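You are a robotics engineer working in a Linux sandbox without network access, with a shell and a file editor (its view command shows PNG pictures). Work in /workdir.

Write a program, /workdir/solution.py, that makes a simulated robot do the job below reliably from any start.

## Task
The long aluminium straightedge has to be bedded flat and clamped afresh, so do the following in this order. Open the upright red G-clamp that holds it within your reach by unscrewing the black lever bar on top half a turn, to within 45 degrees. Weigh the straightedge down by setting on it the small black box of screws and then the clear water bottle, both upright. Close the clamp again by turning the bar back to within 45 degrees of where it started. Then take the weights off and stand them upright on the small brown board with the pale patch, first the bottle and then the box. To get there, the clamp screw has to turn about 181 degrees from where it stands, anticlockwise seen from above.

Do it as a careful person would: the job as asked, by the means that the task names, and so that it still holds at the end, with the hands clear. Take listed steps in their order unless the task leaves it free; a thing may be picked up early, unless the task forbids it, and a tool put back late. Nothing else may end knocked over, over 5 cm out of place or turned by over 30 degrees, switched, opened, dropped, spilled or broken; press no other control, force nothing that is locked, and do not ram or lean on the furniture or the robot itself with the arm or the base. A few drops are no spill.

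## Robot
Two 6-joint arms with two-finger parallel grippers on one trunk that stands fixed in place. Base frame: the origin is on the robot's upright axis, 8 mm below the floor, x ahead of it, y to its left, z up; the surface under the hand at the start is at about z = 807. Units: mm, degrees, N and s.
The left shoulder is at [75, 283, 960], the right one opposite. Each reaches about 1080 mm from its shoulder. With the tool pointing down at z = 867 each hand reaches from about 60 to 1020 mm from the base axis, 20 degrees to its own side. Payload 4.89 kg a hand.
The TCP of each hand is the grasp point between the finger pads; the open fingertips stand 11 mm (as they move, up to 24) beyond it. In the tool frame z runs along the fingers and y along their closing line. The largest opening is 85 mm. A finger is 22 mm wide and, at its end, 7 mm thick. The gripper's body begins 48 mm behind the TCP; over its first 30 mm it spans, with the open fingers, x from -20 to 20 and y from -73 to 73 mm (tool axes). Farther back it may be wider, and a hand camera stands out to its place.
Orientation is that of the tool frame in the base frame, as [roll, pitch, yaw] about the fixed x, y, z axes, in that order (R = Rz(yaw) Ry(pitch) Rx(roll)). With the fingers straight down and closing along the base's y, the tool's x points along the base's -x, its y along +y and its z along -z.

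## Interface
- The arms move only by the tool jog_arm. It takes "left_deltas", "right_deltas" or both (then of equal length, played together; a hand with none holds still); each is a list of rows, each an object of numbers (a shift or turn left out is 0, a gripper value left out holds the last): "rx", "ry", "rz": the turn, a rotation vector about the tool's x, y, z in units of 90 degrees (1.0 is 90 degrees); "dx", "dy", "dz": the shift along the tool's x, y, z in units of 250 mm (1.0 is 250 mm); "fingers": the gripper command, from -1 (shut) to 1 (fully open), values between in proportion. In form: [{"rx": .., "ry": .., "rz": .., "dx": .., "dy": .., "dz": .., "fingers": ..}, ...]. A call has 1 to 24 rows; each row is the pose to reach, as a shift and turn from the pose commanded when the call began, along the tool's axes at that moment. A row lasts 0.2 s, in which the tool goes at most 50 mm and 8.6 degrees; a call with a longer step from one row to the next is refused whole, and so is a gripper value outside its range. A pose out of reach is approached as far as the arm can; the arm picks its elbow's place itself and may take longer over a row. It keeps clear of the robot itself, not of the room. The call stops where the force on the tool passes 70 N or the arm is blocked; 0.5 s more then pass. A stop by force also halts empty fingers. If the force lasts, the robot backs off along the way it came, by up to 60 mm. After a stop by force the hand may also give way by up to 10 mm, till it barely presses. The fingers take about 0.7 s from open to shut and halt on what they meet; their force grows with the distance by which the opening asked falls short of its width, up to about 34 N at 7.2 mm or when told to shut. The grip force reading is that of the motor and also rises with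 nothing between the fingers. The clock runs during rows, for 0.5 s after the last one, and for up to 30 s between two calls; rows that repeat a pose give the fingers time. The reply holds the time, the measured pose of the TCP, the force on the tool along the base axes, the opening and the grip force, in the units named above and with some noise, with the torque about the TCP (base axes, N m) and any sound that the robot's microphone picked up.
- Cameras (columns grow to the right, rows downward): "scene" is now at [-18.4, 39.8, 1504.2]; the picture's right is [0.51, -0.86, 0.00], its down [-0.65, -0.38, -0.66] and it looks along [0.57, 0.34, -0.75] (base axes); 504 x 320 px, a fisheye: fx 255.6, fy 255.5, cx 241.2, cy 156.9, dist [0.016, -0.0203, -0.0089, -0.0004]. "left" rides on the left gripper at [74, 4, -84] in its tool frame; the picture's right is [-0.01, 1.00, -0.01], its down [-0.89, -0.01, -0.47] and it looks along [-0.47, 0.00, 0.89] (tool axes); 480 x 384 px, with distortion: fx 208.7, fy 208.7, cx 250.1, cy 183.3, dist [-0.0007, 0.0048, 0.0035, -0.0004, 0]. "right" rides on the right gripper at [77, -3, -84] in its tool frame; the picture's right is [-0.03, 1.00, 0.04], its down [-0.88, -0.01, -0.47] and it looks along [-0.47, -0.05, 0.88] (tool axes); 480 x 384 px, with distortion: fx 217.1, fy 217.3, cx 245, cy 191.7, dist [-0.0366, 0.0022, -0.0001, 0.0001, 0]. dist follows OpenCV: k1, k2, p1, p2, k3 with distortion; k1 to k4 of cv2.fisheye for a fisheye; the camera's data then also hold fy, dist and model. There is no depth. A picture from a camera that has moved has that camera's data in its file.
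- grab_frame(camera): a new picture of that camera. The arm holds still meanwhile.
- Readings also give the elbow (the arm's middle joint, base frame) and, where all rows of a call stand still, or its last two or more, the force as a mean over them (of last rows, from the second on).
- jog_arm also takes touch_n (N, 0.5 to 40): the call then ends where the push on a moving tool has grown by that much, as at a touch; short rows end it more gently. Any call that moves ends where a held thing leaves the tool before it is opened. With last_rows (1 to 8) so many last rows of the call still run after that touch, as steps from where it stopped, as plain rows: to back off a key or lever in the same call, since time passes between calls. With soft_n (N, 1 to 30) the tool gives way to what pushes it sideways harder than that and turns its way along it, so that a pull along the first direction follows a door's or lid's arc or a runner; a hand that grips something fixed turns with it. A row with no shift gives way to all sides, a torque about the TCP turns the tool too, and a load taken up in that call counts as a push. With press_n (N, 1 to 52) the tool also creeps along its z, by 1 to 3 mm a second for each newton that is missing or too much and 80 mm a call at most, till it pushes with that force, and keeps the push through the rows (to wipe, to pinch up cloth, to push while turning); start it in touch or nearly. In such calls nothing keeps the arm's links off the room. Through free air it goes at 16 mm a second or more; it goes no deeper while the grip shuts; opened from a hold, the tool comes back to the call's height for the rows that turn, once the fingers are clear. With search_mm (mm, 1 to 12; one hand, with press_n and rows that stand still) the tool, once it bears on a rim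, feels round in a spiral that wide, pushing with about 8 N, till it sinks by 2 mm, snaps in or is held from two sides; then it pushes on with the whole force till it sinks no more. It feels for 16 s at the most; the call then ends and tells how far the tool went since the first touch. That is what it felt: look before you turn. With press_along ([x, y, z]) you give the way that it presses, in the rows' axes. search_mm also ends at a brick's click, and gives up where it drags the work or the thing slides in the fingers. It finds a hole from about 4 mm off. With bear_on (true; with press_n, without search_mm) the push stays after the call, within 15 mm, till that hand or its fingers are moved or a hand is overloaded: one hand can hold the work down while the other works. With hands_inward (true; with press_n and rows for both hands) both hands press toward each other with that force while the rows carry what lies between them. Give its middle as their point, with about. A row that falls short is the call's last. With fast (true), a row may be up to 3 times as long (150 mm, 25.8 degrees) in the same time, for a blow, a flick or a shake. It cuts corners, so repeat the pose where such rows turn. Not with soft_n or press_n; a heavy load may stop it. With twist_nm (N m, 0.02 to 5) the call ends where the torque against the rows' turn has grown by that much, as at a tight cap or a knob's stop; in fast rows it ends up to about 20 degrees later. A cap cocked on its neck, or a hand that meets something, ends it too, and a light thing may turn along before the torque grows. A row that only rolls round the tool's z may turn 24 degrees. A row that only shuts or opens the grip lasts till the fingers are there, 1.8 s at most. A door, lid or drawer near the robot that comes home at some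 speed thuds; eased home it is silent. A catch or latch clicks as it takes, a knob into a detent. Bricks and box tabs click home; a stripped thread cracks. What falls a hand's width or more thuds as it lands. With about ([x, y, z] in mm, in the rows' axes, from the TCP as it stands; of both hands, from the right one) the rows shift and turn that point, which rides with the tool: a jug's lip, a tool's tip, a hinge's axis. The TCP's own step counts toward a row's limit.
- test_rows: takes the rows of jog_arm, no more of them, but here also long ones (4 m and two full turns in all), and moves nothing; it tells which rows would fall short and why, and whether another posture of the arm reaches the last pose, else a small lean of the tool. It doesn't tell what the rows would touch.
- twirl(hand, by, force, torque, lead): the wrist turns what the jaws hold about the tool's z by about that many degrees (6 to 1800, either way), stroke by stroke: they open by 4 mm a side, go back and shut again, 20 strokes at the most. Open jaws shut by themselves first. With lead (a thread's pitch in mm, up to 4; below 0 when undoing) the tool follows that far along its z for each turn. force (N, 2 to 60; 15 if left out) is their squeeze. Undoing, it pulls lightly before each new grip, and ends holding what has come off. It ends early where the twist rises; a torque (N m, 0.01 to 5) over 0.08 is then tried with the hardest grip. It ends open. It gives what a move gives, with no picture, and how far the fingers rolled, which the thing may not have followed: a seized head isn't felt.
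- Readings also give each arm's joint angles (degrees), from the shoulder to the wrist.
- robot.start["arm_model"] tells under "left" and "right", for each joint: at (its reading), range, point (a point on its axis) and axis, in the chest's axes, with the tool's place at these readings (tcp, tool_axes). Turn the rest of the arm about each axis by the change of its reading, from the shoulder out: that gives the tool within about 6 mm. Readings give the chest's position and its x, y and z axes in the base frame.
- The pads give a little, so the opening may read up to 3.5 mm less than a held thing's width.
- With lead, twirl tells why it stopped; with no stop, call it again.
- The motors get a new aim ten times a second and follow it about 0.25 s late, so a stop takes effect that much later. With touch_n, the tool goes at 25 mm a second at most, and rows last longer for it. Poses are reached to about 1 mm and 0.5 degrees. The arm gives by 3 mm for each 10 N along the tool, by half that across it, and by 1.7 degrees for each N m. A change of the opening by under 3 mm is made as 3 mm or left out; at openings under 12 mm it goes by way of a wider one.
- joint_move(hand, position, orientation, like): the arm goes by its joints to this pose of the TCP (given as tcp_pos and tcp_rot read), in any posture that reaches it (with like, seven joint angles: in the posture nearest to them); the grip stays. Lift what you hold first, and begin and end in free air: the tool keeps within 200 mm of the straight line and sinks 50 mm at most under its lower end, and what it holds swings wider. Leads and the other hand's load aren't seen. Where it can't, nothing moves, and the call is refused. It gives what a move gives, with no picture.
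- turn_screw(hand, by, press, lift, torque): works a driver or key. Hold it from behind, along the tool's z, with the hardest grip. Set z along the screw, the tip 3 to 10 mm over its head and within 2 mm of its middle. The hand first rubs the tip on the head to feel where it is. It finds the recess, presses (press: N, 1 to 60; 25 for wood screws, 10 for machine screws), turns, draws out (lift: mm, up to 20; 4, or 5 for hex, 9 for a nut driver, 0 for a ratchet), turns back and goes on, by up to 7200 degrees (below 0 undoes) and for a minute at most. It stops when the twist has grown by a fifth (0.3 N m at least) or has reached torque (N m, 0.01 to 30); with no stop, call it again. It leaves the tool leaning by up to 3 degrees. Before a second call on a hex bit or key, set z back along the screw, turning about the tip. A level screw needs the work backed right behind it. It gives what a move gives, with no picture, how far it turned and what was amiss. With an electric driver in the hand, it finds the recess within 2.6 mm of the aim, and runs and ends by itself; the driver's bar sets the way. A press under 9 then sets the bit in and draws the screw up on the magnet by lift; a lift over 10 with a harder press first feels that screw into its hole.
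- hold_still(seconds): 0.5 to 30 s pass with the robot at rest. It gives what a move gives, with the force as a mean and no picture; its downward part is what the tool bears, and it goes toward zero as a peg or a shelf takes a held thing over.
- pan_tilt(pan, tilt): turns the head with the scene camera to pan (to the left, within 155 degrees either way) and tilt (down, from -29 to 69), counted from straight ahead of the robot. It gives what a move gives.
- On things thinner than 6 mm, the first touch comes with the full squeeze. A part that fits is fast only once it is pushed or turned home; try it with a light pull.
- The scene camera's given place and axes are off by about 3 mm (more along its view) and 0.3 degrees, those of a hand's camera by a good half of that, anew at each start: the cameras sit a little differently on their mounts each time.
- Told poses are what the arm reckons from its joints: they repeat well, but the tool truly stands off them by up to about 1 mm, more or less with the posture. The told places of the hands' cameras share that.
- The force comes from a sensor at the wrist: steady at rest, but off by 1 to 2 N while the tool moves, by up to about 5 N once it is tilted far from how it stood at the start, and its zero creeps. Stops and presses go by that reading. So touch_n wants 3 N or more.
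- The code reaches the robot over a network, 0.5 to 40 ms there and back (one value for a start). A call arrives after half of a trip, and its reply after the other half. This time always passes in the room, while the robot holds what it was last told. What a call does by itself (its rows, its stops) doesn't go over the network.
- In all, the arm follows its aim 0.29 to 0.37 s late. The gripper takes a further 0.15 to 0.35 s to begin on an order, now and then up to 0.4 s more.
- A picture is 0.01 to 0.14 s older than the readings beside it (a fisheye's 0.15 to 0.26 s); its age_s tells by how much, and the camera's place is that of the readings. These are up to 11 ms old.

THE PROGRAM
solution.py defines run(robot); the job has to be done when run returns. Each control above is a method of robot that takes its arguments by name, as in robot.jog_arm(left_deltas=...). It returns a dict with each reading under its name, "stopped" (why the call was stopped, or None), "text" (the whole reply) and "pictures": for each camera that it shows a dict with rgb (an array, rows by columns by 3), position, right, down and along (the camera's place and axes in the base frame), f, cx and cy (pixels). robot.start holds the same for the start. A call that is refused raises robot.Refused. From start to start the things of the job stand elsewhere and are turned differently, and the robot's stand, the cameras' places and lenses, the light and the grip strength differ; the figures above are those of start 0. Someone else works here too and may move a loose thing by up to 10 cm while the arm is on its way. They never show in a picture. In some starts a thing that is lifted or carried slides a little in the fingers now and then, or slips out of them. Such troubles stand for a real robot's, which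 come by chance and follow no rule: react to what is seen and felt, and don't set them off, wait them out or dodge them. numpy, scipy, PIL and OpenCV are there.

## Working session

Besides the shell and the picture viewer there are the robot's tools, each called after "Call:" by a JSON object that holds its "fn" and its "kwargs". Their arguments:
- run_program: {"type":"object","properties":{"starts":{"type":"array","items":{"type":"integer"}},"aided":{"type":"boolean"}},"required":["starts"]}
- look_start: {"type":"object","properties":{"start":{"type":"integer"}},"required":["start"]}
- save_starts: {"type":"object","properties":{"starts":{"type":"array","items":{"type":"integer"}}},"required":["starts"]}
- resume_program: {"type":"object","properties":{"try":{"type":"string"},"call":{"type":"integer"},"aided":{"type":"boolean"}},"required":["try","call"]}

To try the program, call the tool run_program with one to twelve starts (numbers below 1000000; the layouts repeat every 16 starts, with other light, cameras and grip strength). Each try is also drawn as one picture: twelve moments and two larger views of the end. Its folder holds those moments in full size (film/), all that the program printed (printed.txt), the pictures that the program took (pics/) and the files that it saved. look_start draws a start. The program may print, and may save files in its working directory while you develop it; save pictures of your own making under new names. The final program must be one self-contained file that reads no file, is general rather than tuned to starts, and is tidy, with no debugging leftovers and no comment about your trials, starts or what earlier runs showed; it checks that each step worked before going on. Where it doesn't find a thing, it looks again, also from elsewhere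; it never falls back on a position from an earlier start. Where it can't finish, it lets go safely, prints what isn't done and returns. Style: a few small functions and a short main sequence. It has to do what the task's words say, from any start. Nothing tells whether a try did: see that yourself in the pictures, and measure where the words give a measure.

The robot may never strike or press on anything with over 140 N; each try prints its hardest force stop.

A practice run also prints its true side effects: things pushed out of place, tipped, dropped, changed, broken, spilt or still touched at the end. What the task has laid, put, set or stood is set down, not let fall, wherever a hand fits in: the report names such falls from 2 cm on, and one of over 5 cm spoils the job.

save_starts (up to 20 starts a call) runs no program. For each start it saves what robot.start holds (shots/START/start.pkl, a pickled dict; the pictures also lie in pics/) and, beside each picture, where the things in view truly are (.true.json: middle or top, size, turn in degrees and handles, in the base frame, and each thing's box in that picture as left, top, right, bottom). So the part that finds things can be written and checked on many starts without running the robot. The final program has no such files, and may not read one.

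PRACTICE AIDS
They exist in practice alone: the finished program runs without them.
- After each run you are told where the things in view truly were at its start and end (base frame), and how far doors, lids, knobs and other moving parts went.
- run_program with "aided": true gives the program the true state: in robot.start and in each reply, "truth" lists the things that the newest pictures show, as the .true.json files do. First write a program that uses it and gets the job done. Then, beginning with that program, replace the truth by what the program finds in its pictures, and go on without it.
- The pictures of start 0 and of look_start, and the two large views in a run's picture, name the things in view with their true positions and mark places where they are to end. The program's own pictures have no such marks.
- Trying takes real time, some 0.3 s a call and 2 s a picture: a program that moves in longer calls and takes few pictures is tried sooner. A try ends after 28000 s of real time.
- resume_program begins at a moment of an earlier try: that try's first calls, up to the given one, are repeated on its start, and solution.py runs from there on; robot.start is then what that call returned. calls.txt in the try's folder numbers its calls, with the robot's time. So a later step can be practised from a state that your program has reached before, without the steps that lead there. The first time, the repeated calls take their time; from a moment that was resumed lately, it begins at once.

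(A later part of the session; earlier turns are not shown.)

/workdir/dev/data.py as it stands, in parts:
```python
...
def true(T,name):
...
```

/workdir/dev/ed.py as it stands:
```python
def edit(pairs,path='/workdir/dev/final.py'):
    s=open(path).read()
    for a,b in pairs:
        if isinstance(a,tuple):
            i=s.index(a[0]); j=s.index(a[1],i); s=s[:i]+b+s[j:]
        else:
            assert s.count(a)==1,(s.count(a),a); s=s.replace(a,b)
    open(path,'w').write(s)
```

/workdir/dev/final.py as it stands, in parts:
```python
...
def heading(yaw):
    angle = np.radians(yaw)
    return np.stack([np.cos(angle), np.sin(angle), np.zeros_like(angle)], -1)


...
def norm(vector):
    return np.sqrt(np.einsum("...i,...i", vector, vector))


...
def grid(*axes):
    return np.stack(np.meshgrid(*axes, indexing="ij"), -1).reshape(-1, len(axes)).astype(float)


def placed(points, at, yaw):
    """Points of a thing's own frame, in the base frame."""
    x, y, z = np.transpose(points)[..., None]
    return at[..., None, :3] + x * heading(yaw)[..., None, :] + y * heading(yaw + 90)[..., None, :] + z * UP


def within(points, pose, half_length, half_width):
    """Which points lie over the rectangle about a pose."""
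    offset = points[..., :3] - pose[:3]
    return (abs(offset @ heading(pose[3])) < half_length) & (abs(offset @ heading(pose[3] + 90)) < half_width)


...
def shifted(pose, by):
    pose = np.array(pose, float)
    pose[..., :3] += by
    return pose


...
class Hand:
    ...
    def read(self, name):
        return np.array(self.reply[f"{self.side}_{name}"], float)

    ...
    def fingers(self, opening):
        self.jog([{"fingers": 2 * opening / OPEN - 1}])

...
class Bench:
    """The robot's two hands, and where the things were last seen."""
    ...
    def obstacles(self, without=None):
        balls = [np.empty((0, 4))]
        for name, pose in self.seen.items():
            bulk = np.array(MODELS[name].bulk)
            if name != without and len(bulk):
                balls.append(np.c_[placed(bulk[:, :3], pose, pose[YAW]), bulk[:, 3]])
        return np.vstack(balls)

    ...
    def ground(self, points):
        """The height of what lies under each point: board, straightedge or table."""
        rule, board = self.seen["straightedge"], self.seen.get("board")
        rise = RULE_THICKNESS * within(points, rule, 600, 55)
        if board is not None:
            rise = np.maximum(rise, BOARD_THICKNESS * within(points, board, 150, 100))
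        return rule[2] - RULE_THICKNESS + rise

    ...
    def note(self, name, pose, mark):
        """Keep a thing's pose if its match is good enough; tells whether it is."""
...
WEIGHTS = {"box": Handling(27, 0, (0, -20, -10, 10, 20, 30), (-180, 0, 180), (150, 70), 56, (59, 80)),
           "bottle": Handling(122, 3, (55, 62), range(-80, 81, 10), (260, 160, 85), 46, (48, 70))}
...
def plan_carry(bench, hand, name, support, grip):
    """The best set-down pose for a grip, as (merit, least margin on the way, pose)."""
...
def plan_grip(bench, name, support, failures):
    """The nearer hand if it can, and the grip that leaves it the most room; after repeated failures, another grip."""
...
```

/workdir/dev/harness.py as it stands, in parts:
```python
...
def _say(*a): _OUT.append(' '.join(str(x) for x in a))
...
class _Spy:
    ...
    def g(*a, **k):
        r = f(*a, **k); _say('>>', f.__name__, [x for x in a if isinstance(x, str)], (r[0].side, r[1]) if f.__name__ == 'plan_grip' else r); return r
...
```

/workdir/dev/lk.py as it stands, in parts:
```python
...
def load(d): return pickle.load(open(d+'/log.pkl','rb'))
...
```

```bash
cd /workdir; for s in 110 121 122 123 124 133; do echo == $s; awk '/STALE board/{f=1} f&&/(FIT.*board|>> |LOOK)/{print} f&&/>> transfer/{exit}' runs/012_start$s/log.txt | grep -v LOOK | cut -c1-110; done | head -70; grep -h -E "FAILED|approach.*None|carry.*False" runs/012*/log.txt
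```

```text
== 110
>> STALE board [-31.4 -55.5   0. ]
>> plan_grip ['bottle', 'board'] ('left', array([881.1,  23. , 920.7, -35.8,  55. ]))
   FIT 21 board 0.10 UNSEEN [618. 315. 812.   3.] err [-29.8 -67.4  -1.2  -0.3] 0.1s
   FIT 21 board 0.40 UNSEEN [654. 394. 808.   4.] err [ 6.4 11.8 -5.4  0.6] 0.3s
   FIT 22 board 0.10 UNSEEN [620. 314. 810.   1.] err [-28.3 -67.6  -2.8  -1.6] 0.1s
   FIT 22 board 0.43 ok [655. 393. 808.   3.] err [ 6.8 10.7 -4.9  0.2] 0.3s
   FIT 23 board 0.10 UNSEEN [619. 317. 812.   1.] err [-29.  -65.4  -1.4  -1.6] 0.1s
   FIT 23 board 0.35 UNSEEN [656. 394. 807.   3.] err [ 7.6 11.7 -5.9 -0.4] 0.3s
>> approach ['bottle', 'board'] [881.   21.5 920.7 -35.8  55. ]
>> carry ['bottle'] True
   FIT 24 board 0.11 UNSEEN [615. 335. 811.  -7.] err [-33.  -47.3  -2.4 -10.5] 0.1s
   FIT 24 board 0.41 UNSEEN [648. 379. 812.   2.] err [ 0.4 -2.5 -1.5 -1. ] 0.2s
>> transfer ['bottle', 'board'] None
== 121
>> STALE board [-53.6  25.2   0. ]
>> plan_grip ['bottle', 'board'] ('left', array([854. ,  33.2, 922.8, -36. ,  55. ]))
   FIT 21 board 0.25 UNSEEN [ 642.  406.  813. -128.] err [-23.5  17.   -0.1  15.1] 0.1s
   FIT 21 board 0.49 ok [ 665.  395.  810. -143.] err [-0.7  6.4 -3.2 -0.3] 0.3s
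   FIT 22 board 0.26 UNSEEN [ 641.  403.  813. -131.] err [-24.9  14.1   0.1  12.3] 0.1s
   FIT 22 board 0.49 ok [ 666.  393.  813. -144.] err [-0.3  3.7  0.4 -0.6] 0.3s
   FIT 23 board 0.30 UNSEEN [ 644.  403.  813. -131.] err [-21.9  13.6   0.   12.1] 0.1s
   FIT 23 board 0.43 ok [ 665.  396.  809. -142.] err [-1.1  7.3 -4.4  0.6] 0.3s
>> approach ['bottle', 'board'] [856.6  28.8 922.8 -36.   55. ]
>> carry ['bottle'] True
   FIT 24 board 0.28 UNSEEN [ 647.  403.  814. -132.] err [-19.3  13.8   0.6  10.9] 0.1s
   FIT 24 board 0.48 ok [ 662.  392.  813. -142.] err [-3.8  2.7  0.2  1.3] 0.3s
>> carry ['bottle'] True
   FIT 25 board 0.57 ok [ 663.  390.  814. -143.] err [-2.9  0.5  0.7  0.1] 0.1s
   FIT 25 board 0.57 ok [ 663.  390.  814. -143.] err [-3.   0.6  0.8  0.1] 0.2s
>> transfer ['bottle', 'board'] None
== 122
>> STALE board [49.5 42.   0. ]
>> plan_grip ['bottle', 'board'] ('left', array([904.3,  84.5, 933.7, -31.7,  55. ]))
   FIT 21 board 0.03 UNSEEN [748. 339. 823. -90.] err [42.8 51.9  2.4 -0.2] 0.1s
   FIT 21 board 0.55 ok [700. 289. 824. -89.] err [-4.9  1.8  2.6  0.8] 0.3s
   FIT 22 board 0.02 UNSEEN [755. 344. 824. -93.] err [49.9 57.1  3.2 -2.7] 0.1s
   FIT 22 board 0.51 ok [700. 287. 825. -91.] err [-4.7  0.4  3.6 -0.8] 0.3s
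   FIT 23 board 0.20 UNSEEN [ 726.  314.  822. -104.] err [ 20.8  27.4   1.2 -14. ] 0.1s
   FIT 23 board 0.51 ok [699. 287. 825. -90.] err [-6.   0.   3.7 -0.3] 0.3s
>> approach ['bottle', 'board'] [909.2  81.  933.7 -31.7  55. ]
>> carry ['bottle'] True
   FIT 24 board 0.16 UNSEEN [764. 325. 825. -81.] err [58.8 37.6  4.2  9.1] 0.1s
   FIT 24 board 0.51 ok [700. 286. 825. -91.] err [-5.3 -0.8  3.9 -0.7] 0.2s
>> carry ['bottle'] True
   FIT 25 board 0.49 ok [701. 289. 822. -91.] err [-4.1  1.8  0.9 -1.1] 0.1s
   FIT 25 board 0.49 ok [701. 289. 822. -91.] err [-4.3  1.8  0.8 -1. ] 0.2s
>> transfer ['bottle', 'board'] None
== 123
>> STALE board [ 25.4 -84.5   0. ]
>> plan_grip ['bottle', 'board'] ('left', array([864.3, 139.9, 916.8, -29.2,  55. ]))
   FIT 21 board 0.11 UNSEEN [634. 432. 808. -99.] err [ 31.6 -86.6  -1.2   1.1] 0.1s
   FIT 21 board 0.50 ok [ 597.  514.  808. -100.] err [-5.  -5.  -1.   0.3] 0.3s
   FIT 22 board 0.11 UNSEEN [633. 432. 807. -99.] err [ 31.1 -86.7  -2.3   1.3] 0.1s
   FIT 22 board 0.46 ok [597. 513. 808. -99.] err [-5.1 -5.8 -1.   0.9] 0.3s
   FIT 23 board 0.15 UNSEEN [631. 439. 805. -95.] err [ 28.6 -80.4  -3.7   4.6] 0.1s
   FIT 23 board 0.45 ok [597. 515. 807. -99.] err [-4.9 -4.4 -1.6  0.5] 0.2s
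>> approach ['bottle', 'board'] [866.  139.9 916.8 -29.2  55. ]
>> carry ['bottle'] True
   FIT 24 board 0.09 UNSEEN [622. 441. 806. -96.] err [ 19.7 -78.4  -3.    3.5] 0.1s
   FIT 24 board 0.55 ok [ 600.  520.  806. -100.] err [-1.9  0.7 -3.   0.5] 0.2s
>> carry ['bottle'] True
   FIT 25 board 0.51 ok [598. 519. 807. -99.] err [-4.2 -0.4 -1.7  0.7] 0.1s
   FIT 25 board 0.50 ok [599. 519. 806. -99.] err [-2.9 -0.  -2.7  0.5] 0.2s
>> transfer ['bottle', 'board'] None
== 124
>> STALE board [-35.6  36.3   0. ]
>> plan_grip ['bottle', 'board'] ('left', array([943.1,  20.3, 919.5, -34.4,  55. ]))
   FIT 20 board 0.55 ok [948. 240. 809. -20.] err [-8.4  4.1 -0.6 -0.7] 0.1s
   FIT 20 board 0.62 ok [958. 237. 807. -20.] err [ 1.7  1.3 -3.3 -0.7] 0.3s
>> approach ['box', 'board'] None
>> approach ['box', 'board'] None
>> approach ['box', 'board'] None
>> approach ['box', 'board'] None
>> approach ['box', 'board'] None
```

```bash
cd /workdir; grep -B8 -E "approach.*None" runs/012*/log.txt | grep -E "box" | cut -c10-150; cat > dev/t15.py <<'E'
import sys,glob,pickle,numpy as np
R={}
for d in sorted(sum((glob.glob(a) for a in sys.argv[1:]),[])):
    for k,e in enumerate(pickle.load(open(d+'/log.pkl','rb'))):
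        if k==0: continue
        for n in('board','box','bottle'):
            f=[x for x in e['fits'] if x[0]==n]
            if len(f)<2 or e['true'][n] is None: continue
            t=e['true'][n]; err=lambda p:np.hypot(*(p-t)[:2])
            kind='find' if 'find' in e['stage'] else 'target' if e['stage'].endswith('glance.'+n) else 'side'
            R.setdefault((n,kind,'moved' if err(e['seen'][n])>35 else 'still'),[]).append((d[-3:],k,f[0][2],f[1][2],err(f[0][1]),err(f[1][1])))
for key,r in sorted(R.items()):
    s=lambda r:' '.join('%s:%d(%.2f %.2f e%.0f %.0f)'%x for x in r)
    print(key,len(r))
    if key[2]=='still':
        print('   false',s(sorted([x for x in r if x[5]>30 and x[3]>x[2]+0.03],key=lambda x:x[2]-x[3])[:5])); print('   low  ',s(sorted(r,key=lambda x:x[2])[:5]))
    else: print('   ',s(sorted(r,key=lambda x:x[3]-x[2])[:5]))
E
python dev/t15.py 'runs/011*' 'runs/012*'
```

```text
start110/log.txt-  LOOK 26 approach.glance.box
start110/log.txt-   FIT 26 box 0.08 UNSEEN [704. -45. 799.  24.] err [-49.2 -63.3  -1.6  22. ] 0.2s
start110/log.txt-   FIT 26 box 0.54 ok [752.  16. 799.   2.] err [-1.2 -2.4 -1.7  0.5] 0.3s
start110/log.txt:>> approach ['box', 'board'] None
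start110/log.txt-  LOOK 28 approach.glance.box
start110/log.txt-   FIT 28 box 0.52 ok [751.  16. 801.   2.] err [-1.7 -1.6 -0.5 -0.1] 0.2s
start110/log.txt-   FIT 28 box 0.52 ok [751.  17. 801.   2.] err [-2.  -1.4 -0.2 -0.4] 0.3s
start110/log.txt:>> approach ['box', 'board'] None
start121/log.txt-  LOOK 27 approach.glance.box
start121/log.txt-   FIT 27 box 0.13 UNSEEN [636.  -5. 801.  25.] err [-69.8 -37.6   0.6  26.8] 0.2s
start121/log.txt-   FIT 27 box 0.51 ok [704.  35. 802.  -3.] err [-2.3  2.1  2.1 -1.3] 0.3s
start121/log.txt:>> approach ['box', 'board'] None
start122/log.txt-  LOOK 27 approach.glance.box
start122/log.txt-   FIT 27 box 0.24 UNSEEN [736.  71. 812.   7.] err [-42.8  -4.7   2.9   5. ] 0.2s
start122/log.txt-   FIT 27 box 0.53 ok [781.  73. 810.   4.] err [ 1.5 -3.2  1.4  1.6] 0.3s
start122/log.txt:>> approach ['box', 'board'] None
start124/log.txt-  LOOK 26 approach.glance.box
start124/log.txt-   FIT 26 box 0.22 UNSEEN [740.   7. 797.  16.] err [-72.3 -10.5  -1.2  17. ] 0.2s
start124/log.txt-   FIT 26 box 0.58 ok [812.  17. 799.  -0.] err [-0.  -1.1  1.   0.7] 0.3s
start124/log.txt:>> approach ['box', 'board'] None
('board', 'find', 'moved') 1
    110:25(0.08 0.47 e70 2)
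('board', 'find', 'still') 118
   false 
   low   110:27(0.46 0.47 e1 1) 110:33(0.46 0.46 e1 1) 110:29(0.47 0.47 e1 1) 110:6(0.50 0.50 e1 1) 110:24(0.50 0.50 e1 1)
('board', 'side', 'moved') 24
    124:20(0.55 0.62 e9 2) 121:23(0.30 0.43 e26 7) 121:24(0.28 0.48 e24 5) 124:21(0.30 0.52 e23 0) 121:22(0.26 0.49 e29 4)
('board', 'side', 'still') 214
   false 114:24(0.17 0.29 e9 156) 114:25(0.16 0.22 e9 153)
   low   114:25(0.16 0.22 e9 153) 114:24(0.17 0.29 e9 156) 123:28(0.28 0.25 e7 150) 105:25(0.29 0.25 e5 126) 110:26(0.29 0.24 e4 160)
('bottle', 'find', 'moved') 9
    110:18(0.18 0.56 e45 13) 110:15(0.16 0.56 e45 13) 110:24(0.17 0.56 e47 13) 110:12(0.11 0.56 e52 12) 110:27(0.08 0.56 e57 14)
('bottle', 'find', 'still') 110
   false 
   low   105:18(0.46 0.46 e3 2) 105:12(0.46 0.46 e2 2) 133:24(0.49 0.49 e2 2) 133:28(0.50 0.50 e3 2) 110:27(0.51 0.52 e2 2)
('bottle', 'side', 'still') 97
   false 121:8(0.16 0.42 e10 41) 123:8(0.06 0.25 e6 100) 110:20(0.15 0.32 e5 64) 110:8(0.18 0.34 e17 60) 110:23(0.16 0.32 e7 57)
   low   122:8(0.00 0.08 e8 126) 123:8(0.06 0.25 e6 100) 114:7(0.10 0.21 e7 53) 112:8(0.12 0.24 e10 101) 105:7(0.12 0.12 e10 64)
('bottle', 'target', 'moved') 6
    123:10(0.35 0.66 e59 2) 122:10(0.03 0.55 e76 5) 133:9(0.02 0.54 e66 4) 110:10(0.02 0.54 e49 5) 124:9(0.05 0.63 e97 5)
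('bottle', 'target', 'still') 96
   false 
   low   105:20(0.35 0.43 e3 1) 119:10(0.36 0.40 e6 5) 119:9(0.37 0.37 e7 7) 122:22(0.37 0.47 e4 2) 111:23(0.38 0.38 e4 4)
('box', 'find', 'still') 119
   false 
   low   133:5(0.39 0.39 e7 8) 120:31(0.39 0.39 e12 12) 105:27(0.40 0.39 e7 8) 133:24(0.40 0.40 e4 5) 121:13(0.41 0.49 e10 11)
('box', 'side', 'still') 102
   false 
   low   115:12(0.28 0.28 e2 31) 119:11(0.31 0.32 e8 3) 115:11(0.34 0.35 e4 4) 114:21(0.36 0.37 e4 4) 114:20(0.37 0.39 e4 6)
('box', 'target', 'moved') 12
    122:27(0.24 0.53 e43 4) 123:7(0.22 0.54 e62 3) 110:7(0.19 0.53 e58 1) 124:26(0.22 0.58 e73 1) 124:6(0.21 0.57 e55 3)
('box', 'target', 'still') 85
   false 
   low   121:29(0.44 0.45 e4 4) 104:9(0.45 0.46 e2 3) 133:7(0.45 0.46 e7 8) 104:6(0.47 0.47 e1 1) 119:26(0.49 0.48 e4 4)
```

```bash
cd /workdir; cat > /tmp/e.py <<'E'
import sys; sys.path.insert(0,'/workdir/dev')
from ed import edit
edit([
('def follow(self, name, views, doubt=0.0):','def follow(self, name, views, least=0.0):'),
('        return self.note(name, pose, mark - doubt)','        return mark >= least and self.note(name, pose, mark)'),
('doubt=0.14','least=0.45'),
('(22, 22, 2, 15), 0.42)','(22, 22, 2, 15), 0.38)'),
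])
E
python /tmp/e.py
cat > dev/t16.py <<'E'
import sys,glob,pickle; sys.path.insert(0,'/workdir/dev')
import numpy as np,final as F,data,lk
from multiprocessing import Pool
np.set_printoptions(suppress=True,precision=0,linewidth=200)
class R: start=pickle.load(open('/workdir/shots/1/start.pkl','rb'))
def layouts():
    try: return pickle.load(open('/tmp/layouts.pkl','rb'))
    except Exception: pass
    L={}
    for d in sorted(glob.glob('/workdir/runs/01[012]_*')):
        e=lk.load(d)[1]; L[int(d.split('start')[-1])%16]={n:(e['true'][n] if e['true'][n] is not None else e['seen'][n]) for n in F.MODELS}
    pickle.dump(L,open('/tmp/layouts.pkl','wb')); return L
L=layouts()
def rect(p,a,b): return F.placed(F.grid(np.linspace(-a,a,9),np.linspace(-b,b,7),0),p,p[3])
def sim(job):
    k,who,seed=job; rng=np.random.default_rng(seed*16+k)
    b=F.Bench(R); b.seen={n:p.copy() for n,p in L[k].items()}; by=np.zeros(3)
    if who:
        for _ in range(200):
            by=F.heading(rng.uniform(0,360))*rng.uniform(60,100); p=F.shifted(b.seen[who],by); o=b.obstacles(without=who)
            pts=rect(p,*dict(box=(60,40),bottle=(33,33),board=(155,105))[who])
            if not F.within(pts,b.seen['straightedge'],600,55).any() and (F.norm(pts[:,None]+25*F.UP-o[:,:3])>o[:,3]+5).all() and pts[:,0].mean()>b.seen['clamp'][0]+30: break
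        b.seen[who]=p
    out='%2d %-6s %-12s'%(k,who,by[:2]); worst=99
    for n,s in(('box','straightedge'),('bottle','straightedge'),('bottle','board'),('box','board')):
        try: h,g=F.plan_grip(b,n,s,0)
        except F.Failed as e: out+=' FAIL %s at %s'%(n,b.seen[n]); worst=-99; break
        m,room,down=F.plan_carry(b,h,n,s,g)
        out+=' | %s y%4.0f t%3.0f r%3.0f'%(h.side[0],g[3],g[4],room); worst=min(worst,room)
        b.seen[n]=np.r_[down[:2],b.ground(down),down[3]]
    return worst,out
if __name__=='__main__':
    print(sorted(L))
    with Pool(2) as p:
        for w,o in p.map(sim,[(k,'',0) for k in sorted(L)]): print(o)
        r=p.map(sim,[(k,w,s) for k in sorted(L) for w in F.LOOSE for s in range(int(sys.argv[1]))])
        print(len(r),[sum(w<t for w,o in r) for t in(-50,0,10)])
        for w,o in r:
            if w<0: print(o)
E
time OMP_NUM_THREADS=1 python dev/t16.py 4
```

```text
[0, 1, 2, 3, 4, 5, 6, 7, 8, 9, 10, 11, 12, 13, 14, 15]
 0        [0. 0.]      | r y  87 t-10 r 40 | r y  16 t 55 r 40 | l y -33 t 55 r 40 | l y   4 t-20 r 40
 1        [0. 0.]      | r y  87 t 10 r 18 | r y  21 t 55 r 40 | l y -28 t 55 r 30 | l y   4 t  0 r 35
 2        [0. 0.]      | r y  95 t-10 r 39 | r y   8 t 55 r 40 | l y -37 t 55 r 40 | l y   1 t-10 r 40
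 3        [0. 0.]      | r y  96 t  0 r 14 | l y -65 t 55 r 40 | l y -28 t 55 r 38 | l y   5 t-10 r 40
 4        [0. 0.]      | r y  95 t-10 r 40 | r y  17 t 55 r 40 | l y -48 t 55 r 40 | l y  -5 t-10 r 39
 5        [0. 0.]      | r y   5 t-10 r 31 | r y  20 t 55 r 40 | l y -35 t 55 r 40 | l y   1 t-10 r 27
 6        [0. 0.]      | r y -76 t-10 r 40 | r y  12 t 55 r 40 | l y -37 t 55 r 40 | l y   1 t-10 r 40
 7        [0. 0.]      | r y 101 t  0 r 18 | l y -89 t 55 r 39 | l y -30 t 55 r 40 | l y   6 t-10 r 40
 8        [0. 0.]      | l y  10 t-10 r 24 | r y  18 t 55 r 40 | l y -31 t 55 r 40 | l y   2 t-20 r 29
 9        [0. 0.]      | r y  80 t-10 r 40 | r y  14 t 55 r 40 | l y -46 t 55 r 40 | l y  -2 t-10 r 40
10        [0. 0.]      | l y -24 t-20 r  9 | r y  18 t 55 r 40 | l y -32 t 55 r 40 | l y   2 t-20 r 21
11        [0. 0.]      | l y -51 t-10 r  7 | r y  27 t 55 r 40 | l y -29 t 55 r 40 | l y   4 t-20 r 40
12        [0. 0.]      | r y  59 t  0 r 37 | r y  15 t 55 r 40 | l y -44 t 55 r 40 | l y  -1 t  0 r 33
13        [0. 0.]      | r y   3 t-20 r 40 | r y   9 t 55 r 40 | l y -41 t 55 r 40 | l y  -6 t-10 r 11
14        [0. 0.]      | r y  75 t  0 r 36 | r y  16 t 55 r 40 | l y -35 t 55 r 39 | l y   2 t  0 r 36
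15        [0. 0.]      | r y -33 t-10 r 13 | r y  17 t 55 r 40 | l y -32 t 55 r 40 | l y   4 t-10 r 13
192 [np.int64(4), np.int64(6), np.int64(35)]
 4 box    [ 60. -47.]  FAIL box at [ 776. -193.  802.   95.]
 6 bottle [-70.   6.]  | r y -76 t 30 r -7 | r y   3 t 55 r 40 | l y -37 t 55 r 40 | l y   1 t-20 r 23
 7 bottle [-68. -68.]  FAIL box at [ 716. -125.  797.  101.]
 7 bottle [-82.  -1.]  FAIL box at [ 716. -125.  797.  101.]
12 board  [70. 23.]    | r y  59 t  0 r 37 | r y  15 t 55 r 40 | l y -44 t 55 r 40 | l y  -1 t 10 r -8
14 box    [70. 46.]    FAIL box at [ 867. -134.  795. -105.]
real	3m59.951s
user	7m44.975s
sys	0m0.812s
```

```bash
cd /workdir; cat > dev/trouble2.py <<'E'


# ================================================================ development: loosen the grip once in each carry, to exercise the recovery
_rng = np.random.default_rng(int(time.time() * 1000) % 100000)
_transfer, _move, _carry = transfer, Hand.move, carry
_S = dict(armed=False, left=None)
def transfer(bench, name, support, failures):
    _S['armed'] = failures == 0
    return _transfer(bench, name, support, failures)
def carry(hand, name, lifted, over):
    if _S['armed']:
        _S.update(armed=False, at=lifted + (over - lifted) * _rng.uniform(0.1, 0.9), name=name, left=True)
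    return _carry(hand, name, lifted, over)
def _moving(self, goal, *a, **k):
    if _S['left'] and 'touch_n' in k and norm(_S['at'] - self.pose) < norm(goal - self.pose):
        _S['left'] = None
        _move(self, _S['at'], *a, **k)
        _say('>> LOOSEN')
        self.fingers(float(self.read('width')) + 4); self.fingers(WEIGHTS[_S['name']].squeeze)
        return False
    return _move(self, goal, *a, **k)
Hand.move = _moving
E
cat dev/final.py dev/harness.py dev/trouble2.py > solution.py; python -c "import solution"
```

```text
(no output)
```

Call:
{"fn": "run_program", "kwargs": {"starts": [125,128,130,132], "aided": true}}

```text
start 125: the program ran to its end; ended at 474 s after 299 calls; force stops 0; side effects: none; picture: runs/013_start125/film.png
truly, at the start (base frame, mm): clamp screw middle [534.0, -23.0, 967.0], turned to 3655.5 degrees (shut 0.0, open 16650.0); box of wood screws middle [710.0, -336.0, 828.0], turned -177.0 degrees; aluminium straightedge middle [805.0, -55.0, 805.0], turned -96.0 degrees; water bottle middle [919.0, -278.0, 908.0], turned 33.0 degrees; laminated test board middle [671.0, 285.0, 811.0], turned -1.0 degrees; router switch middle [455.0, -290.0, 871.0], turned to -12.0 degrees (shut -12.0, open 12.0); base clamp knob middle [527.0, -318.0, 885.0], turned to -0.0 degrees (shut 0.0, open 180.0); depth wheel middle [489.0, -352.0, 881.0], turned to -0.0 degrees (shut -160.0, open 91.0); trim router middle [478.0, -321.0, 838.0], turned 48.0 degrees; spindle lock middle [507.0, -287.0, 833.0], slid to 0.0 (shut 0.0, open 12.0); near g-clamp middle [510.0, 16.0, 867.0], turned -58.0 degrees; router base middle [528.0, -355.0, 841.0], slid to -0.0 (shut -14.0, open 8.0); collet nut middle [548.0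, -373.0, 842.0], turned to 240.0 degrees (shut 0.0, open 240.0)
truly, at the end (base frame, mm): clamp screw middle [530.0, -26.0, 967.0], turned to 3653.9 degrees (shut 0.0, open 16650.0); box of wood screws middle [608.0, 282.0, 846.0], turned 179.0 degrees; aluminium straightedge middle [805.0, -55.0, 805.0], turned -96.0 degrees; water bottle middle [761.0, 255.0, 926.0], turned 49.0 degrees; laminated test board middle [671.0, 285.0, 811.0], turned -1.0 degrees; depth wheel middle [489.0, -352.0, 881.0], turned to -0.0 degrees (shut -160.0, open 91.0); base clamp knob middle [527.0, -318.0, 885.0], turned to -0.0 degrees (shut 0.0, open 180.0); router switch middle [455.0, -290.0, 871.0], turned to -12.0 degrees (shut -12.0, open 12.0); lid middle [761.0, 255.0, 1030.0], turned 49.0 degrees; router base middle [528.0, -355.0, 841.0], slid to -0.0 (shut -14.0, open 8.0); router spindle middle [542.0, -368.0, 842.0], turned to 0.0 degrees (shut 0.0, open 360.0); collet nut middle [548.0, -373.0, 842.0], turned to 240.0 degrees (shut 0.0, open 240.0); trim router middle [478.0, -321.0, 838.0], turned 48.0 degrees; spindle lock middle [507.0, -287.0, 833.0], slid to 0.0 (shut 0.0, open 12.0)
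truly, parts that move: clamp screw turns from 0 (shut) to 16650 (open) degrees: 3655.5 at the start, 3653.8 to 3836.3 on the way, 3653.9 at the end; router switch turns from -12 (shut) to 12 (open) degrees: -12 at the start, -12 to -12 on the way, -12 at the end; base clamp knob turns from 0 (shut) to 180 (open) degrees: -0 at the start, -0 to -0 on the way, -0 at the end; depth wheel turns from -160 (shut) to 91 (open) degrees: -0 at the start, -0 to -0 on the way, -0 at the end; spindle lock slides from 0 (shut) to 12 (open) mm: 0 at the start, 0 to 0 on the way, 0 at the end; router base slides from -14 (shut) to 8 (open) mm: -0 at the start, -0 to -0 on the way, -0 at the end; collet nut turns from 0 (shut) to 240 (open) degrees: 240 at the start, 240 to 240 on the way, 240 at the end; router spindle turns from 0 (shut) to 360 (open) degrees: 0 at the start, 0 to 0 on the way, 0 at the end

start 128: the program ran to its end; ended at 494 s after 317 calls; force stops 0; side effects: none; picture: runs/013_start128/film.png
truly, at the start (base frame, mm): clamp screw middle [498.0, 59.0, 973.0], turned to 3655.5 degrees (shut 0.0, open 16650.0); box of wood screws middle [745.0, -203.0, 833.0], turned -93.0 degrees; aluminium straightedge middle [770.0, 77.0, 810.0], turned -86.0 degrees; water bottle middle [973.0, -160.0, 914.0], turned -41.0 degrees; laminated test board middle [573.0, 391.0, 816.0], turned 179.0 degrees; router switch middle [468.0, -218.0, 877.0], turned to -12.0 degrees (shut -12.0, open 12.0); near g-clamp middle [467.0, 93.0, 873.0], turned -48.0 degrees; base clamp knob middle [544.0, -233.0, 891.0], turned to -0.0 degrees (shut 0.0, open 180.0); depth wheel middle [513.0, -273.0, 887.0], turned to -0.0 degrees (shut -160.0, open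 91.0); spindle lock middle [519.0, -205.0, 839.0], slid to 0.0 (shut 0.0, open 12.0); trim router middle [497.0, -244.0, 844.0], turned 59.0 degrees; clamp pad middle [498.0, 59.0, 819.0], slid to 40.6 (shut 0.0, open 185.0)
truly, at the end (base frame, mm): clamp screw middle [500.0, 60.0, 973.0], turned to 3650.2 degrees (shut 0.0, open 16650.0); box of wood screws middle [513.0, 392.0, 851.0], turned 90.0 degrees; aluminium straightedge middle [770.0, 77.0, 810.0], turned -86.0 degrees; water bottle middle [650.0, 393.0, 932.0], turned -19.0 degrees; laminated test board middle [573.0, 391.0, 816.0], turned 179.0 degrees; lid middle [650.0, 393.0, 1035.0], turned -19.0 degrees; depth wheel middle [513.0, -273.0, 887.0], turned to -0.0 degrees (shut -160.0, open 91.0); base clamp knob middle [544.0, -233.0, 891.0], turned to -0.0 degrees (shut 0.0, open 180.0); router switch middle [468.0, -218.0, 877.0], turned to -12.0 degrees (shut -12.0, open 12.0); router spindle middle [569.0, -279.0, 848.0], turned to 0.0 degrees (shut 0.0, open 360.0); collet nut middle [575.0, -283.0, 848.0], turned to 240.0 degrees (shut 0.0, open 240.0); router base middle [552.0, -269.0, 847.0], slid to -0.0 (shut -14.0, open 8.0); trim router middle [497.0, -244.0, 844.0], turned 59.0 degrees; spindle lock middle [519.0, -205.0, 839.0], slid to 0.0 (shut 0.0, open 12.0); short masking tape strip middle [598.0, -480.0, 808.0], its own corners [[577.0, -508.0, 809.0], [596.0, -456.0, 808.0], [620.0, -443.0, 811.0], [598.0, -514.0, 809.0]], 100% lying open
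truly, parts that move: clamp screw turns from 0 (shut) to 16650 (open) degrees: 3655.5 at the start, 3650.1 to 3834.8 on the way, 3650.2 at the end; router switch turns from -12 (shut) to 12 (open) degrees: -12 at the start, -12 to -12 on the way, -12 at the end; base clamp knob turns from 0 (shut) to 180 (open) degrees: -0 at the start, -0 to -0 on the way, -0 at the end; depth wheel turns from -160 (shut) to 91 (open) degrees: -0 at the start, -0 to -0 on the way, -0 at the end; spindle lock slides from 0 (shut) to 12 (open) mm: 0 at the start, 0 to 0 on the way, 0 at the end; clamp pad slides from 0 (shut) to 185 (open) mm: 40.6 at the start, 40.6 to 42.6 on the way, 40.6 at the end; collet nut turns from 0 (shut) to 240 (open) degrees: 240 at the start, 240 to 240 on the way, 240 at the end; router base slides from -14 (shut) to 8 (open) mm: -0 at the start, -0 to -0 on the way, -0 at the end

start 130: the program ran to its end; ended at 461 s after 298 calls; force stops 0; side effects: none; picture: runs/013_start130/film.png
truly, at the start (base frame, mm): clamp screw middle [549.0, -1.0, 968.0], turned to 3655.5 degrees (shut 0.0, open 16650.0); box of wood screws middle [801.0, -275.0, 828.0], turned 95.0 degrees; aluminium straightedge middle [822.0, 3.0, 805.0], turned -89.0 degrees; water bottle middle [948.0, -295.0, 909.0], turned -93.0 degrees; laminated test board middle [674.0, 392.0, 811.0], turned 53.0 degrees; near g-clamp middle [521.0, 34.0, 868.0], turned -51.0 degrees
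truly, at the end (base frame, mm): clamp screw middle [547.0, -4.0, 968.0], turned to 3655.2 degrees (shut 0.0, open 16650.0); box of wood screws middle [640.0, 344.0, 846.0], turned 54.0 degrees; aluminium straightedge middle [822.0, 2.0, 805.0], turned -89.0 degrees; water bottle middle [726.0, 456.0, 927.0], turned -72.0 degrees; laminated test board middle [674.0, 392.0, 811.0], turned 53.0 degrees; lid middle [726.0, 456.0, 1030.0], turned -72.0 degrees; depth wheel middle [547.0, -333.0, 882.0], turned to -0.0 degrees (shut -160.0, open 91.0); base clamp knob middle [580.0, -295.0, 886.0], turned to -0.0 degrees (shut 0.0, open 180.0); router switch middle [505.0, -276.0, 872.0], turned to -12.0 degrees (shut -12.0, open 12.0); router base middle [586.0, -331.0, 842.0], slid to -0.0 (shut -14.0, open 8.0); trim router middle [533.0, -304.0, 839.0], turned 56.0 degrees; collet nut middle [608.0, -346.0, 843.0], turned to 240.0 degrees (shut 0.0, open 240.0)
truly, parts that move: clamp screw turns from 0 (shut) to 16650 (open) degrees: 3655.5 at the start, 3655.2 to 3834.9 on the way, 3655.2 at the end; depth wheel turns from -160 (shut) to 91 (open) degrees: -0 at the start, -0 to -0 on the way, -0 at the end; base clamp knob turns from 0 (shut) to 180 (open) degrees: -0 at the start, -0 to -0 on the way, -0 at the end; router switch turns from -12 (shut) to 12 (open) degrees: -12 at the start, -12 to -12 on the way, -12 at the end; router base slides from -14 (shut) to 8 (open) mm: -0 at the start, -0 to -0 on the way, -0 at the end; collet nut turns from 0 (shut) to 240 (open) degrees: 240 at the start, 240 to 240 on the way, 240 at the end; clamp pad slides from 0 (shut) to 185 (open) mm: 40.6 at the start, 40.6 to 75 on the way, 75 at the end; spindle lock slides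 from 0 (shut) to 12 (open) mm: 0 at the start, 0 to 0 on the way, 0 at the end

start 132: the program ran to its end; ended at 414 s after 260 calls; force stops 0; side effects: none; picture: runs/013_start132/film.png
truly, at the start (base frame, mm): clamp screw middle [523.0, 35.0, 968.0], turned to 3655.5 degrees (shut 0.0, open 16650.0); box of wood screws middle [716.0, -146.0, 828.0], turned 95.0 degrees; aluminium straightedge middle [794.0, 7.0, 805.0], turned -95.0 degrees; water bottle middle [860.0, -178.0, 909.0], turned 0.0 degrees; laminated test board middle [759.0, 360.0, 811.0], turned 88.0 degrees; router switch middle [448.0, -234.0, 872.0], turned to -12.0 degrees (shut -12.0, open 12.0); base clamp knob middle [520.0, -261.0, 886.0], turned to -0.0 degrees (shut 0.0, open 180.0); depth wheel middle [483.0, -295.0, 881.0], turned to -0.0 degrees (shut -160.0, open 91.0); near g-clamp middle [498.0, 73.0, 867.0], turned -57.0 degrees
truly, at the end (base frame, mm): clamp screw middle [519.0, 31.0, 968.0], turned to 3649.7 degrees (shut 0.0, open 16650.0); box of wood screws middle [759.0, 304.0, 846.0], turned -90.0 degrees; aluminium straightedge middle [794.0, 7.0, 805.0], turned -95.0 degrees; water bottle middle [765.0, 436.0, 927.0], turned 10.0 degrees; laminated test board middle [759.0, 360.0, 811.0], turned 88.0 degrees; lid middle [765.0, 436.0, 1030.0], turned 10.0 degrees; depth wheel middle [483.0, -295.0, 881.0], turned to -0.0 degrees (shut -160.0, open 91.0); base clamp knob middle [520.0, -261.0, 886.0], turned to -0.0 degrees (shut 0.0, open 180.0); router switch middle [448.0, -234.0, 872.0], turned to -12.0 degrees (shut -12.0, open 12.0); collet nut middle [543.0, -315.0, 843.0], turned to 240.0 degrees (shut 0.0, open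 240.0); router spindle middle [537.0, -310.0, 842.0], turned to 0.0 degrees (shut 0.0, open 360.0); router base middle [522.0, -298.0, 841.0], slid to -0.0 (shut -14.0, open 8.0); trim router middle [472.0, -264.0, 839.0], turned 49.0 degrees; spindle lock middle [500.0, -230.0, 833.0], slid to 0.0 (shut 0.0, open 12.0); v-groove router bit middle [558.0, -390.0, 805.0], turned -120.0 degrees; short masking tape strip middle [533.0, -513.0, 803.0], its own corners [[507.0, -538.0, 803.0], [535.0, -490.0, 803.0], [561.0, -481.0, 806.0], [527.0, -547.0, 803.0]], 100% lying open
truly, parts that move: clamp screw turns from 0 (shut) to 16650 (open) degrees: 3655.5 at the start, 3649.4 to 3833.9 on the way, 3649.7 at the end; router switch turns from -12 (shut) to 12 (open) degrees: -12 at the start, -12 to -12 on the way, -12 at the end; base clamp knob turns from 0 (shut) to 180 (open) degrees: -0 at the start, -0 to -0 on the way, -0 at the end; depth wheel turns from -160 (shut) to 91 (open) degrees: -0 at the start, -0 to -0 on the way, -0 at the end; collet nut turns from 0 (shut) to 240 (open) degrees: 240 at the start, 240 to 240 on the way, 240 at the end; router base slides from -14 (shut) to 8 (open) mm: -0 at the start, -0 to -0 on the way, -0 at the end; spindle lock slides from 0 (shut) to 12 (open) mm: 0 at the start, 0 to 0 on the way, 0 at the end; router spindle turns from 0 (shut) to 360 (open) degrees: 0 at the start, 0 to 0 on the way, 0 at the end
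```

```bash
cd /workdir; for s in 125 128 132; do echo == $s; awk '/LOOSEN/{f=1} f{print} /hand.fingers|>> transfer/{f=0}' runs/013_start$s/log.txt | sed -E 's/STOP stopped[^[]*/STOP /; s/ \| \[[^|]*$//' | cut -c1-130; done; python - <<'E'
import json,glob
seen=set()
for f in sorted(glob.glob('/workdir/shots/*/**/*.true.json',recursive=True)):
    j=json.load(open(f)); T=j['things'] if isinstance(j,dict) else j
    for t in T:
        if t['name']=='clamp pad' and round(t['now']) not in seen: seen.add(round(t['now'])); print(f,{k:t[k] for k in t if k in('centre','now','of','part_of')})
E
```

```text
== 125
>> LOOSEN
102.9 r [ 712. -269.  860.] w75.6 g0 F[-0.6  0.3 -0.6]  [713, -269, 828] -177 0 | [919, -278, 908] 33 0
104.4 r [ 712. -269.  860.] w66.9 g24 F[-0.9  1.5  1.4]  [713, -269, 828] -177 0 | [919, -278, 908] 33 0
106.1 r [ 712. -270.  880.] w66.5 g24 F[-0.5  0.2 -6.1]  [713, -270, 847] -177 0 | [919, -278, 908] 33 0
109.8 r [ 710. -337.  880.] w66.5 g24 F[-0.8  0.7 -5.7]  [710, -337, 848] -174 1 | [919, -278, 908] 33 0
>> carry ['box'] False
113.4 r [ 710. -337.  860.] w66.5 g24 F[-0.8  0.6 -5.3] STOP [710, -337, 828] -174 0 | [919, -278, 908] 33 0
114.9 r [ 710. -337.  860.] w85.1 g0 F[-1.5  0.4  0.5]  [710, -337, 828] -175 0 | [919, -278, 908] 33 0
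117.4 r [ 726. -336.  949.] w85.1 g0 F[-0.5  0.3 -0.3]  [710, -337, 828] -175 0 | [919, -278, 908] 33 0
>> transfer ['box', 'straightedge'] None
>> LOOSEN
211.6 r [ 889. -174.  955.] w60.0 g1 F[2.4 0.9 3.1]  [722, -48, 834] 174 0 | [897, -171, 908] 38 1
212.9 r [ 888. -174.  956.] w55.1 g21 F[2.5 0.3 2.7]  [722, -48, 834] 174 0 | [897, -171, 909] 38 1
214.6 r [ 889. -174.  974.] w55.1 g21 F[ 2.8 -0.3 -3.3]  [722, -48, 834] 174 0 | [897, -171, 927] 38 1
220.1 r [ 910. -280.  974.] w55.1 g21 F[ 2.6  0.  -2.5]  [722, -48, 834] 174 0 | [920, -279, 927] 27 1
>> carry ['bottle'] False
223.7 r [ 910. -280.  956.] w55.1 g21 F[ 2.2 -0.1  0. ] STOP [722, -48, 834] 174 0 | [920, -279, 909] 27 1
225.0 r [ 910. -280.  956.] w85.1 g0 F[ 2.  -0.4  2. ]  [722, -48, 834] 174 0 | [919, -278, 908] 27 0
227.5 r [ 837. -292. 1007.] w85.1 g0 F[2.8 0.  1.1]  [722, -48, 834] 174 0 | [919, -278, 908] 27 0
>> transfer ['bottle', 'straightedge'] None
>> LOOSEN
394.5 l [783. 180. 967.] w62.3 g3 F[ 0.4 -1.8 -0.1]  [722, -49, 834] 174 0 | [784, 179, 926] 49 1
395.8 l [782. 180. 967.] w57.8 g23 F[ 0.4 -2.   2. ]  [722, -49, 834] 174 0 | [785, 178, 926] 49 0
397.5 l [783. 181. 986.] w57.8 g22 F[ 0.7 -0.2 -5.5]  [722, -49, 834] 174 0 | [785, 178, 945] 49 1
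402.0 l [753. 263. 987.] w47.1 g6 F[ 1.5 -0.2 -0.2] STOP [722, -49, 834] 174 0 | [753, 262, 928] 48 6
>> carry ['bottle'] False
403.8 l [753. 263. 987.] w84.7 g0 F[ 1.3 -0.7 -0.3]  [722, -49, 834] 174 0 | [762, 257, 927] 49 1
406.2 l [ 698.  311. 1038.] w84.7 g0 F[ 1.5 -1.6 -1. ]  [722, -49, 834] 174 0 | [761, 255, 926] 48 0
>> transfer ['bottle', 'board'] None
>> LOOSEN
451.2 l [632. 213. 870.] w74.5 g0 F[-1.   0.1  0.6]  [632, 213, 846] 178 0 | [761, 255, 926] 48 0
452.5 l [632. 213. 870.] w66.1 g22 F[-0.6  0.8  0.3]  [632, 213, 846] 178 0 | [761, 255, 926] 48 0
454.2 l [632. 213. 890.] w66.1 g22 F[ 0.4  0.5 -5.3]  [632, 213, 866] 178 0 | [761, 255, 926] 48 0
458.2 l [609. 282. 891.] w66.1 g23 F[ 0.3  0.  -4.6]  [609, 281, 860] 179 1 | [761, 255, 926] 48 0
>> carry ['box'] False
461.0 l [608. 282. 877.] w66.1 g22 F[-0.6  0.4 -4.5] STOP [608, 282, 846] 179 0 | [761, 255, 926] 49 0
462.5 l [608. 282. 877.] w85.1 g0 F[-0.8  0.8  0.4]  [608, 282, 846] 179 0 | [761, 255, 926] 49 0
465.0 l [624. 282. 966.] w85.1 g0 F[-0.1  0.8  0.1]  [608, 282, 846] 179 0 | [761, 255, 926] 49 0
>> transfer ['box', 'board'] None
== 128
>> LOOSEN
100.8 r [ 735. -136.  865.] w75.1 g0 F[-0.2  0.4 -0.5]  [735, -137, 833] -114 0 | [973, -160, 914] -41 0
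102.3 r [ 735. -136.  866.] w66.0 g28 F[ 1.1  0.1 -0.5]  [735, -137, 834] -114 0 | [973, -160, 914] -41 0
104.0 r [ 736. -136.  885.] w66.0 g28 F[ 0.   0.3 -6.1]  [735, -137, 853] -114 1 | [973, -160, 914] -41 0
107.7 r [ 745. -202.  885.] w66.0 g27 F[-0.1  0.7 -6. ]  [745, -203, 853] -94 0 | [973, -160, 914] -41 0
>> carry ['box'] False
111.2 r [ 746. -202.  866.] w66.0 g27 F[-0.2  0.4 -4.9] STOP [746, -203, 834] -94 0 | [973, -160, 914] -41 0
112.5 r [ 746. -202.  866.] w85.2 g0 F[ 0.   0.6 -0.4]  [746, -203, 833] -94 0 | [973, -160, 914] -41 0
115.0 r [ 746. -186.  954.] w85.2 g0 F[-0.4  0.2 -0.3]  [746, -203, 833] -94 0 | [973, -160, 914] -41 0
>> transfer ['box', 'straightedge'] None
>> LOOSEN
250.2 r [865.  18. 964.] w61.9 g4 F[ 4.2 -2.8  4.4]  [640, 68, 839] -176 0 | [867, 21, 920] -30 1
251.9 r [864.  19. 965.] w55.9 g24 F[ 2.4 -2.8  6. ]  [640, 68, 839] -176 0 | [867, 21, 920] -30 0
253.6 r [864.  20. 981.] w55.9 g24 F[ 2.2 -1.8 -4.3]  [640, 68, 839] -176 0 | [866, 22, 936] -30 0
256.5 r [839.  64. 983.] w49.2 g11 F[ 2.5 -0.9  3. ] STOP [640, 68, 839] -176 0 | [843, 67, 920] -28 0
>> carry ['bottle'] False
258.2 r [839.  64. 984.] w48.7 g12 F[ 2.5 -1.1 -0.1] STOP [640, 68, 839] -176 0 | [843, 67, 920] -28 1
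259.7 r [839.  64. 984.] w85.2 g0 F[ 1.9 -1.9  0.4]  [640, 68, 839] -176 0 | [844, 68, 920] -28 0
262.2 r [ 775.   24. 1035.] w85.2 g0 F[ 2.4 -1.2  0.2]  [640, 68, 839] -176 0 | [844, 68, 920] -28 0
>> transfer ['bottle', 'straightedge'] None
>> LOOSEN
410.0 l [692. 319. 972.] w60.5 g4 F[ 0.4 -0.7 -0.9]  [641, 68, 839] -176 0 | [692, 320, 932] -19 0
411.3 l [692. 320. 972.] w55.7 g25 F[-0.3 -1.   0.1]  [641, 68, 839] -176 0 | [692, 320, 932] -19 0
413.0 l [692. 320. 992.] w55.2 g24 F[-1.  -1.5 -7.1]  [641, 68, 839] -176 0 | [692, 320, 951] -19 0
417.3 l [650. 392. 992.] w55.2 g24 F[-0.7 -1.9 -6.8]  [641, 68, 839] -176 0 | [650, 392, 952] -18 1
>> carry ['bottle'] False
420.7 l [650. 391. 973.] w55.2 g24 F[-0.9 -1.9 -6.4] STOP [641, 68, 839] -176 0 | [650, 392, 932] -18 1
422.2 l [650. 391. 973.] w85.2 g0 F[-1.1 -1.7 -2.2]  [641, 68, 839] -176 0 | [650, 393, 932] -19 0
424.6 l [ 588.  432. 1025.] w85.2 g0 F[-0.9 -1.7 -3.1]  [641, 68, 839] -176 0 | [650, 393, 932] -19 0
>> transfer ['bottle', 'board'] None
>> LOOSEN
468.9 l [547. 303. 877.] w74.4 g0 F[0.1 0.1 0.4]  [548, 303, 851] 115 0 | [650, 393, 932] -19 0
470.2 l [547. 303. 877.] w65.5 g27 F[-1.4  0.4  1.9]  [547, 303, 851] 116 0 | [650, 393, 932] -19 0
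471.8 l [547. 303. 897.] w65.5 g27 F[-0.1  0.1 -4.7]  [547, 303, 871] 116 0 | [650, 393, 932] -19 0
476.7 l [512. 393. 896.] w65.5 g28 F[ 0.6  0.  -5.4]  [513, 392, 871] 90 0 | [650, 393, 932] -19 0
>> carry ['box'] False
480.2 l [512. 392. 877.] w65.5 g27 F[-0.3 -0.2 -4.6] STOP [513, 392, 852] 90 0 | [650, 393, 932] -19 0
481.4 l [512. 392. 877.] w85.2 g0 F[0.  0.3 0.5]  [513, 392, 851] 90 0 | [650, 393, 932] -19 0
483.9 l [512. 362. 962.] w85.2 g0 F[-0.3 -0.1 -0.1]  [513, 392, 851] 90 0 | [650, 393, 932] -19 0
>> transfer ['box', 'board'] None
== 132
>> LOOSEN
100.8 r [715. -64. 862.] w75.2 g0 F[ 0.3  1.  -0.5]  [715, -66, 832] 42 4 | [860, -178, 909] 0 0
102.1 r [715. -65. 862.] w66.0 g30 F[ 2.1 -0.6  1.5]  [714, -65, 832] 43 4 | [860, -178, 909] 0 0
103.8 r [714. -65. 881.] w66.0 g31 F[ 0.6  1.1 -5.6]  [713, -65, 851] 43 4 | [860, -178, 909] 0 0
108.2 r [713.  16. 883.] w66.0 g30 F[ 0.7  0.4 -4.9]  [712, 16, 853] -6 4 | [860, -178, 909] 0 0
>> carry ['box'] False
111.3 r [713.  16. 868.] w66.0 g30 F[ 0.8  0.9 -4.8] STOP [712, 17, 838] -6 3 | [860, -178, 909] 0 0
112.6 r [713.  16. 868.] w85.2 g0 F[0.8 0.4 0.2]  [712, 17, 834] -6 0 | [860, -178, 909] 0 0
115.0 r [729.  15. 957.] w85.2 g0 F[0.3 0.8 0.5]  [712, 17, 834] -6 0 | [860, -178, 909] 0 0
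>> transfer ['box', 'straightedge'] None
>> LOOSEN
156.9 r [859. -33. 957.] w59.6 g4 F[-1.3 -5.5  0.9]  [712, 17, 834] -6 0 | [866, -29, 915] 11 0
158.8 r [859. -33. 958.] w54.8 g26 F[-2.8 -5.9  1.9]  [712, 17, 834] -6 0 | [866, -29, 915] 11 0
160.5 r [860. -32. 976.] w54.8 g26 F[-2.2 -4.4 -4.7]  [712, 17, 834] -6 0 | [867, -28, 933] 11 1
162.7 r [860.  -0. 976.] w54.8 g26 F[-1.5 -5.6 -4.8]  [712, 17, 834] -6 0 | [866, 3, 933] 12 1
>> carry ['bottle'] False
166.1 r [860.  -0. 958.] w54.8 g26 F[-1.7 -4.9 -2.3] STOP [712, 17, 834] -6 0 | [867, 3, 915] 12 1
167.4 r [860.  -0. 958.] w85.2 g0 F[-1.8 -5.3 -0.6]  [712, 17, 834] -6 0 | [865, 2, 915] 12 0
169.9 r [ 794.  -35. 1010.] w85.2 g0 F[-1.5 -5.  -1.3]  [712, 17, 834] -6 0 | [865, 2, 915] 12 0
>> transfer ['bottle', 'straightedge'] None
>> LOOSEN
284.3 l [788. 323. 969.] w61.2 g5 F[ 0.7 -0.3  1.1]  [712, 16, 834] -6 0 | [793, 316, 927] 11 0
286.1 l [788. 324. 969.] w56.4 g28 F[0.2 0.6 2.2]  [712, 16, 834] -6 0 | [793, 316, 927] 12 0
287.8 l [788. 324. 988.] w56.4 g27 F[-0.7 -0.2 -5.8]  [712, 16, 834] -6 0 | [794, 316, 946] 11 0
293.9 l [760. 444. 987.] w56.4 g27 F[-0.3 -0.2 -5.4]  [712, 16, 834] -6 0 | [765, 436, 945] 11 0
>> carry ['bottle'] False
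297.3 l [760. 444. 969.] w56.4 g28 F[-0.3 -0.5 -3.8] STOP [712, 16, 834] -6 0 | [765, 436, 927] 11 0
298.8 l [760. 444. 969.] w85.2 g0 F[-0.1 -0.1 -1.2]  [712, 16, 834] -6 0 | [765, 436, 927] 10 0
301.3 l [ 710.  499. 1021.] w85.2 g0 F[-0.3 -0.2 -1.4]  [712, 16, 834] -6 0 | [765, 436, 927] 10 0
>> transfer ['bottle', 'board'] None
>> LOOSEN
334.8 l [726.  85. 873.] w75.2 g0 F[-0.3 -0.4 -0.1]  [723, 87, 832] -28 4 | [765, 436, 927] 10 0
336.1 l [727.  86. 874.] w66.0 g29 F[1.  2.2 2.9]  [722, 85, 832] -28 5 | [765, 436, 927] 10 0
337.8 l [726.  85. 893.] w66.0 g29 F[-1.  -0.3 -5.9]  [721, 84, 851] -28 5 | [765, 436, 927] 10 0
341.6 l [715.  16. 894.] w66.0 g29 F[-0.8 -0.1 -5.5]  [710, 14, 852] -8 5 | [765, 436, 927] 10 0
>> carry ['box'] False
344.5 l [715.  16. 879.] w66.0 g30 F[-1.  -0.6 -5.1] STOP [710, 14, 837] -8 4 | [765, 436, 927] 10 0
345.8 l [716.  16. 880.] w85.2 g0 F[-1.  -0.4 -0.1]  [710, 14, 834] -7 0 | [765, 436, 927] 10 0
348.3 l [746.  13. 964.] w85.2 g0 F[-1.  -0.4 -0.3]  [710, 14, 834] -7 0 | [765, 436, 927] 10 0
>> transfer ['box', 'board'] None
/workdir/shots/0/pics/000_left.true.json {'centre': [498.0, 59.0, 819.0], 'now': 40.6}
```

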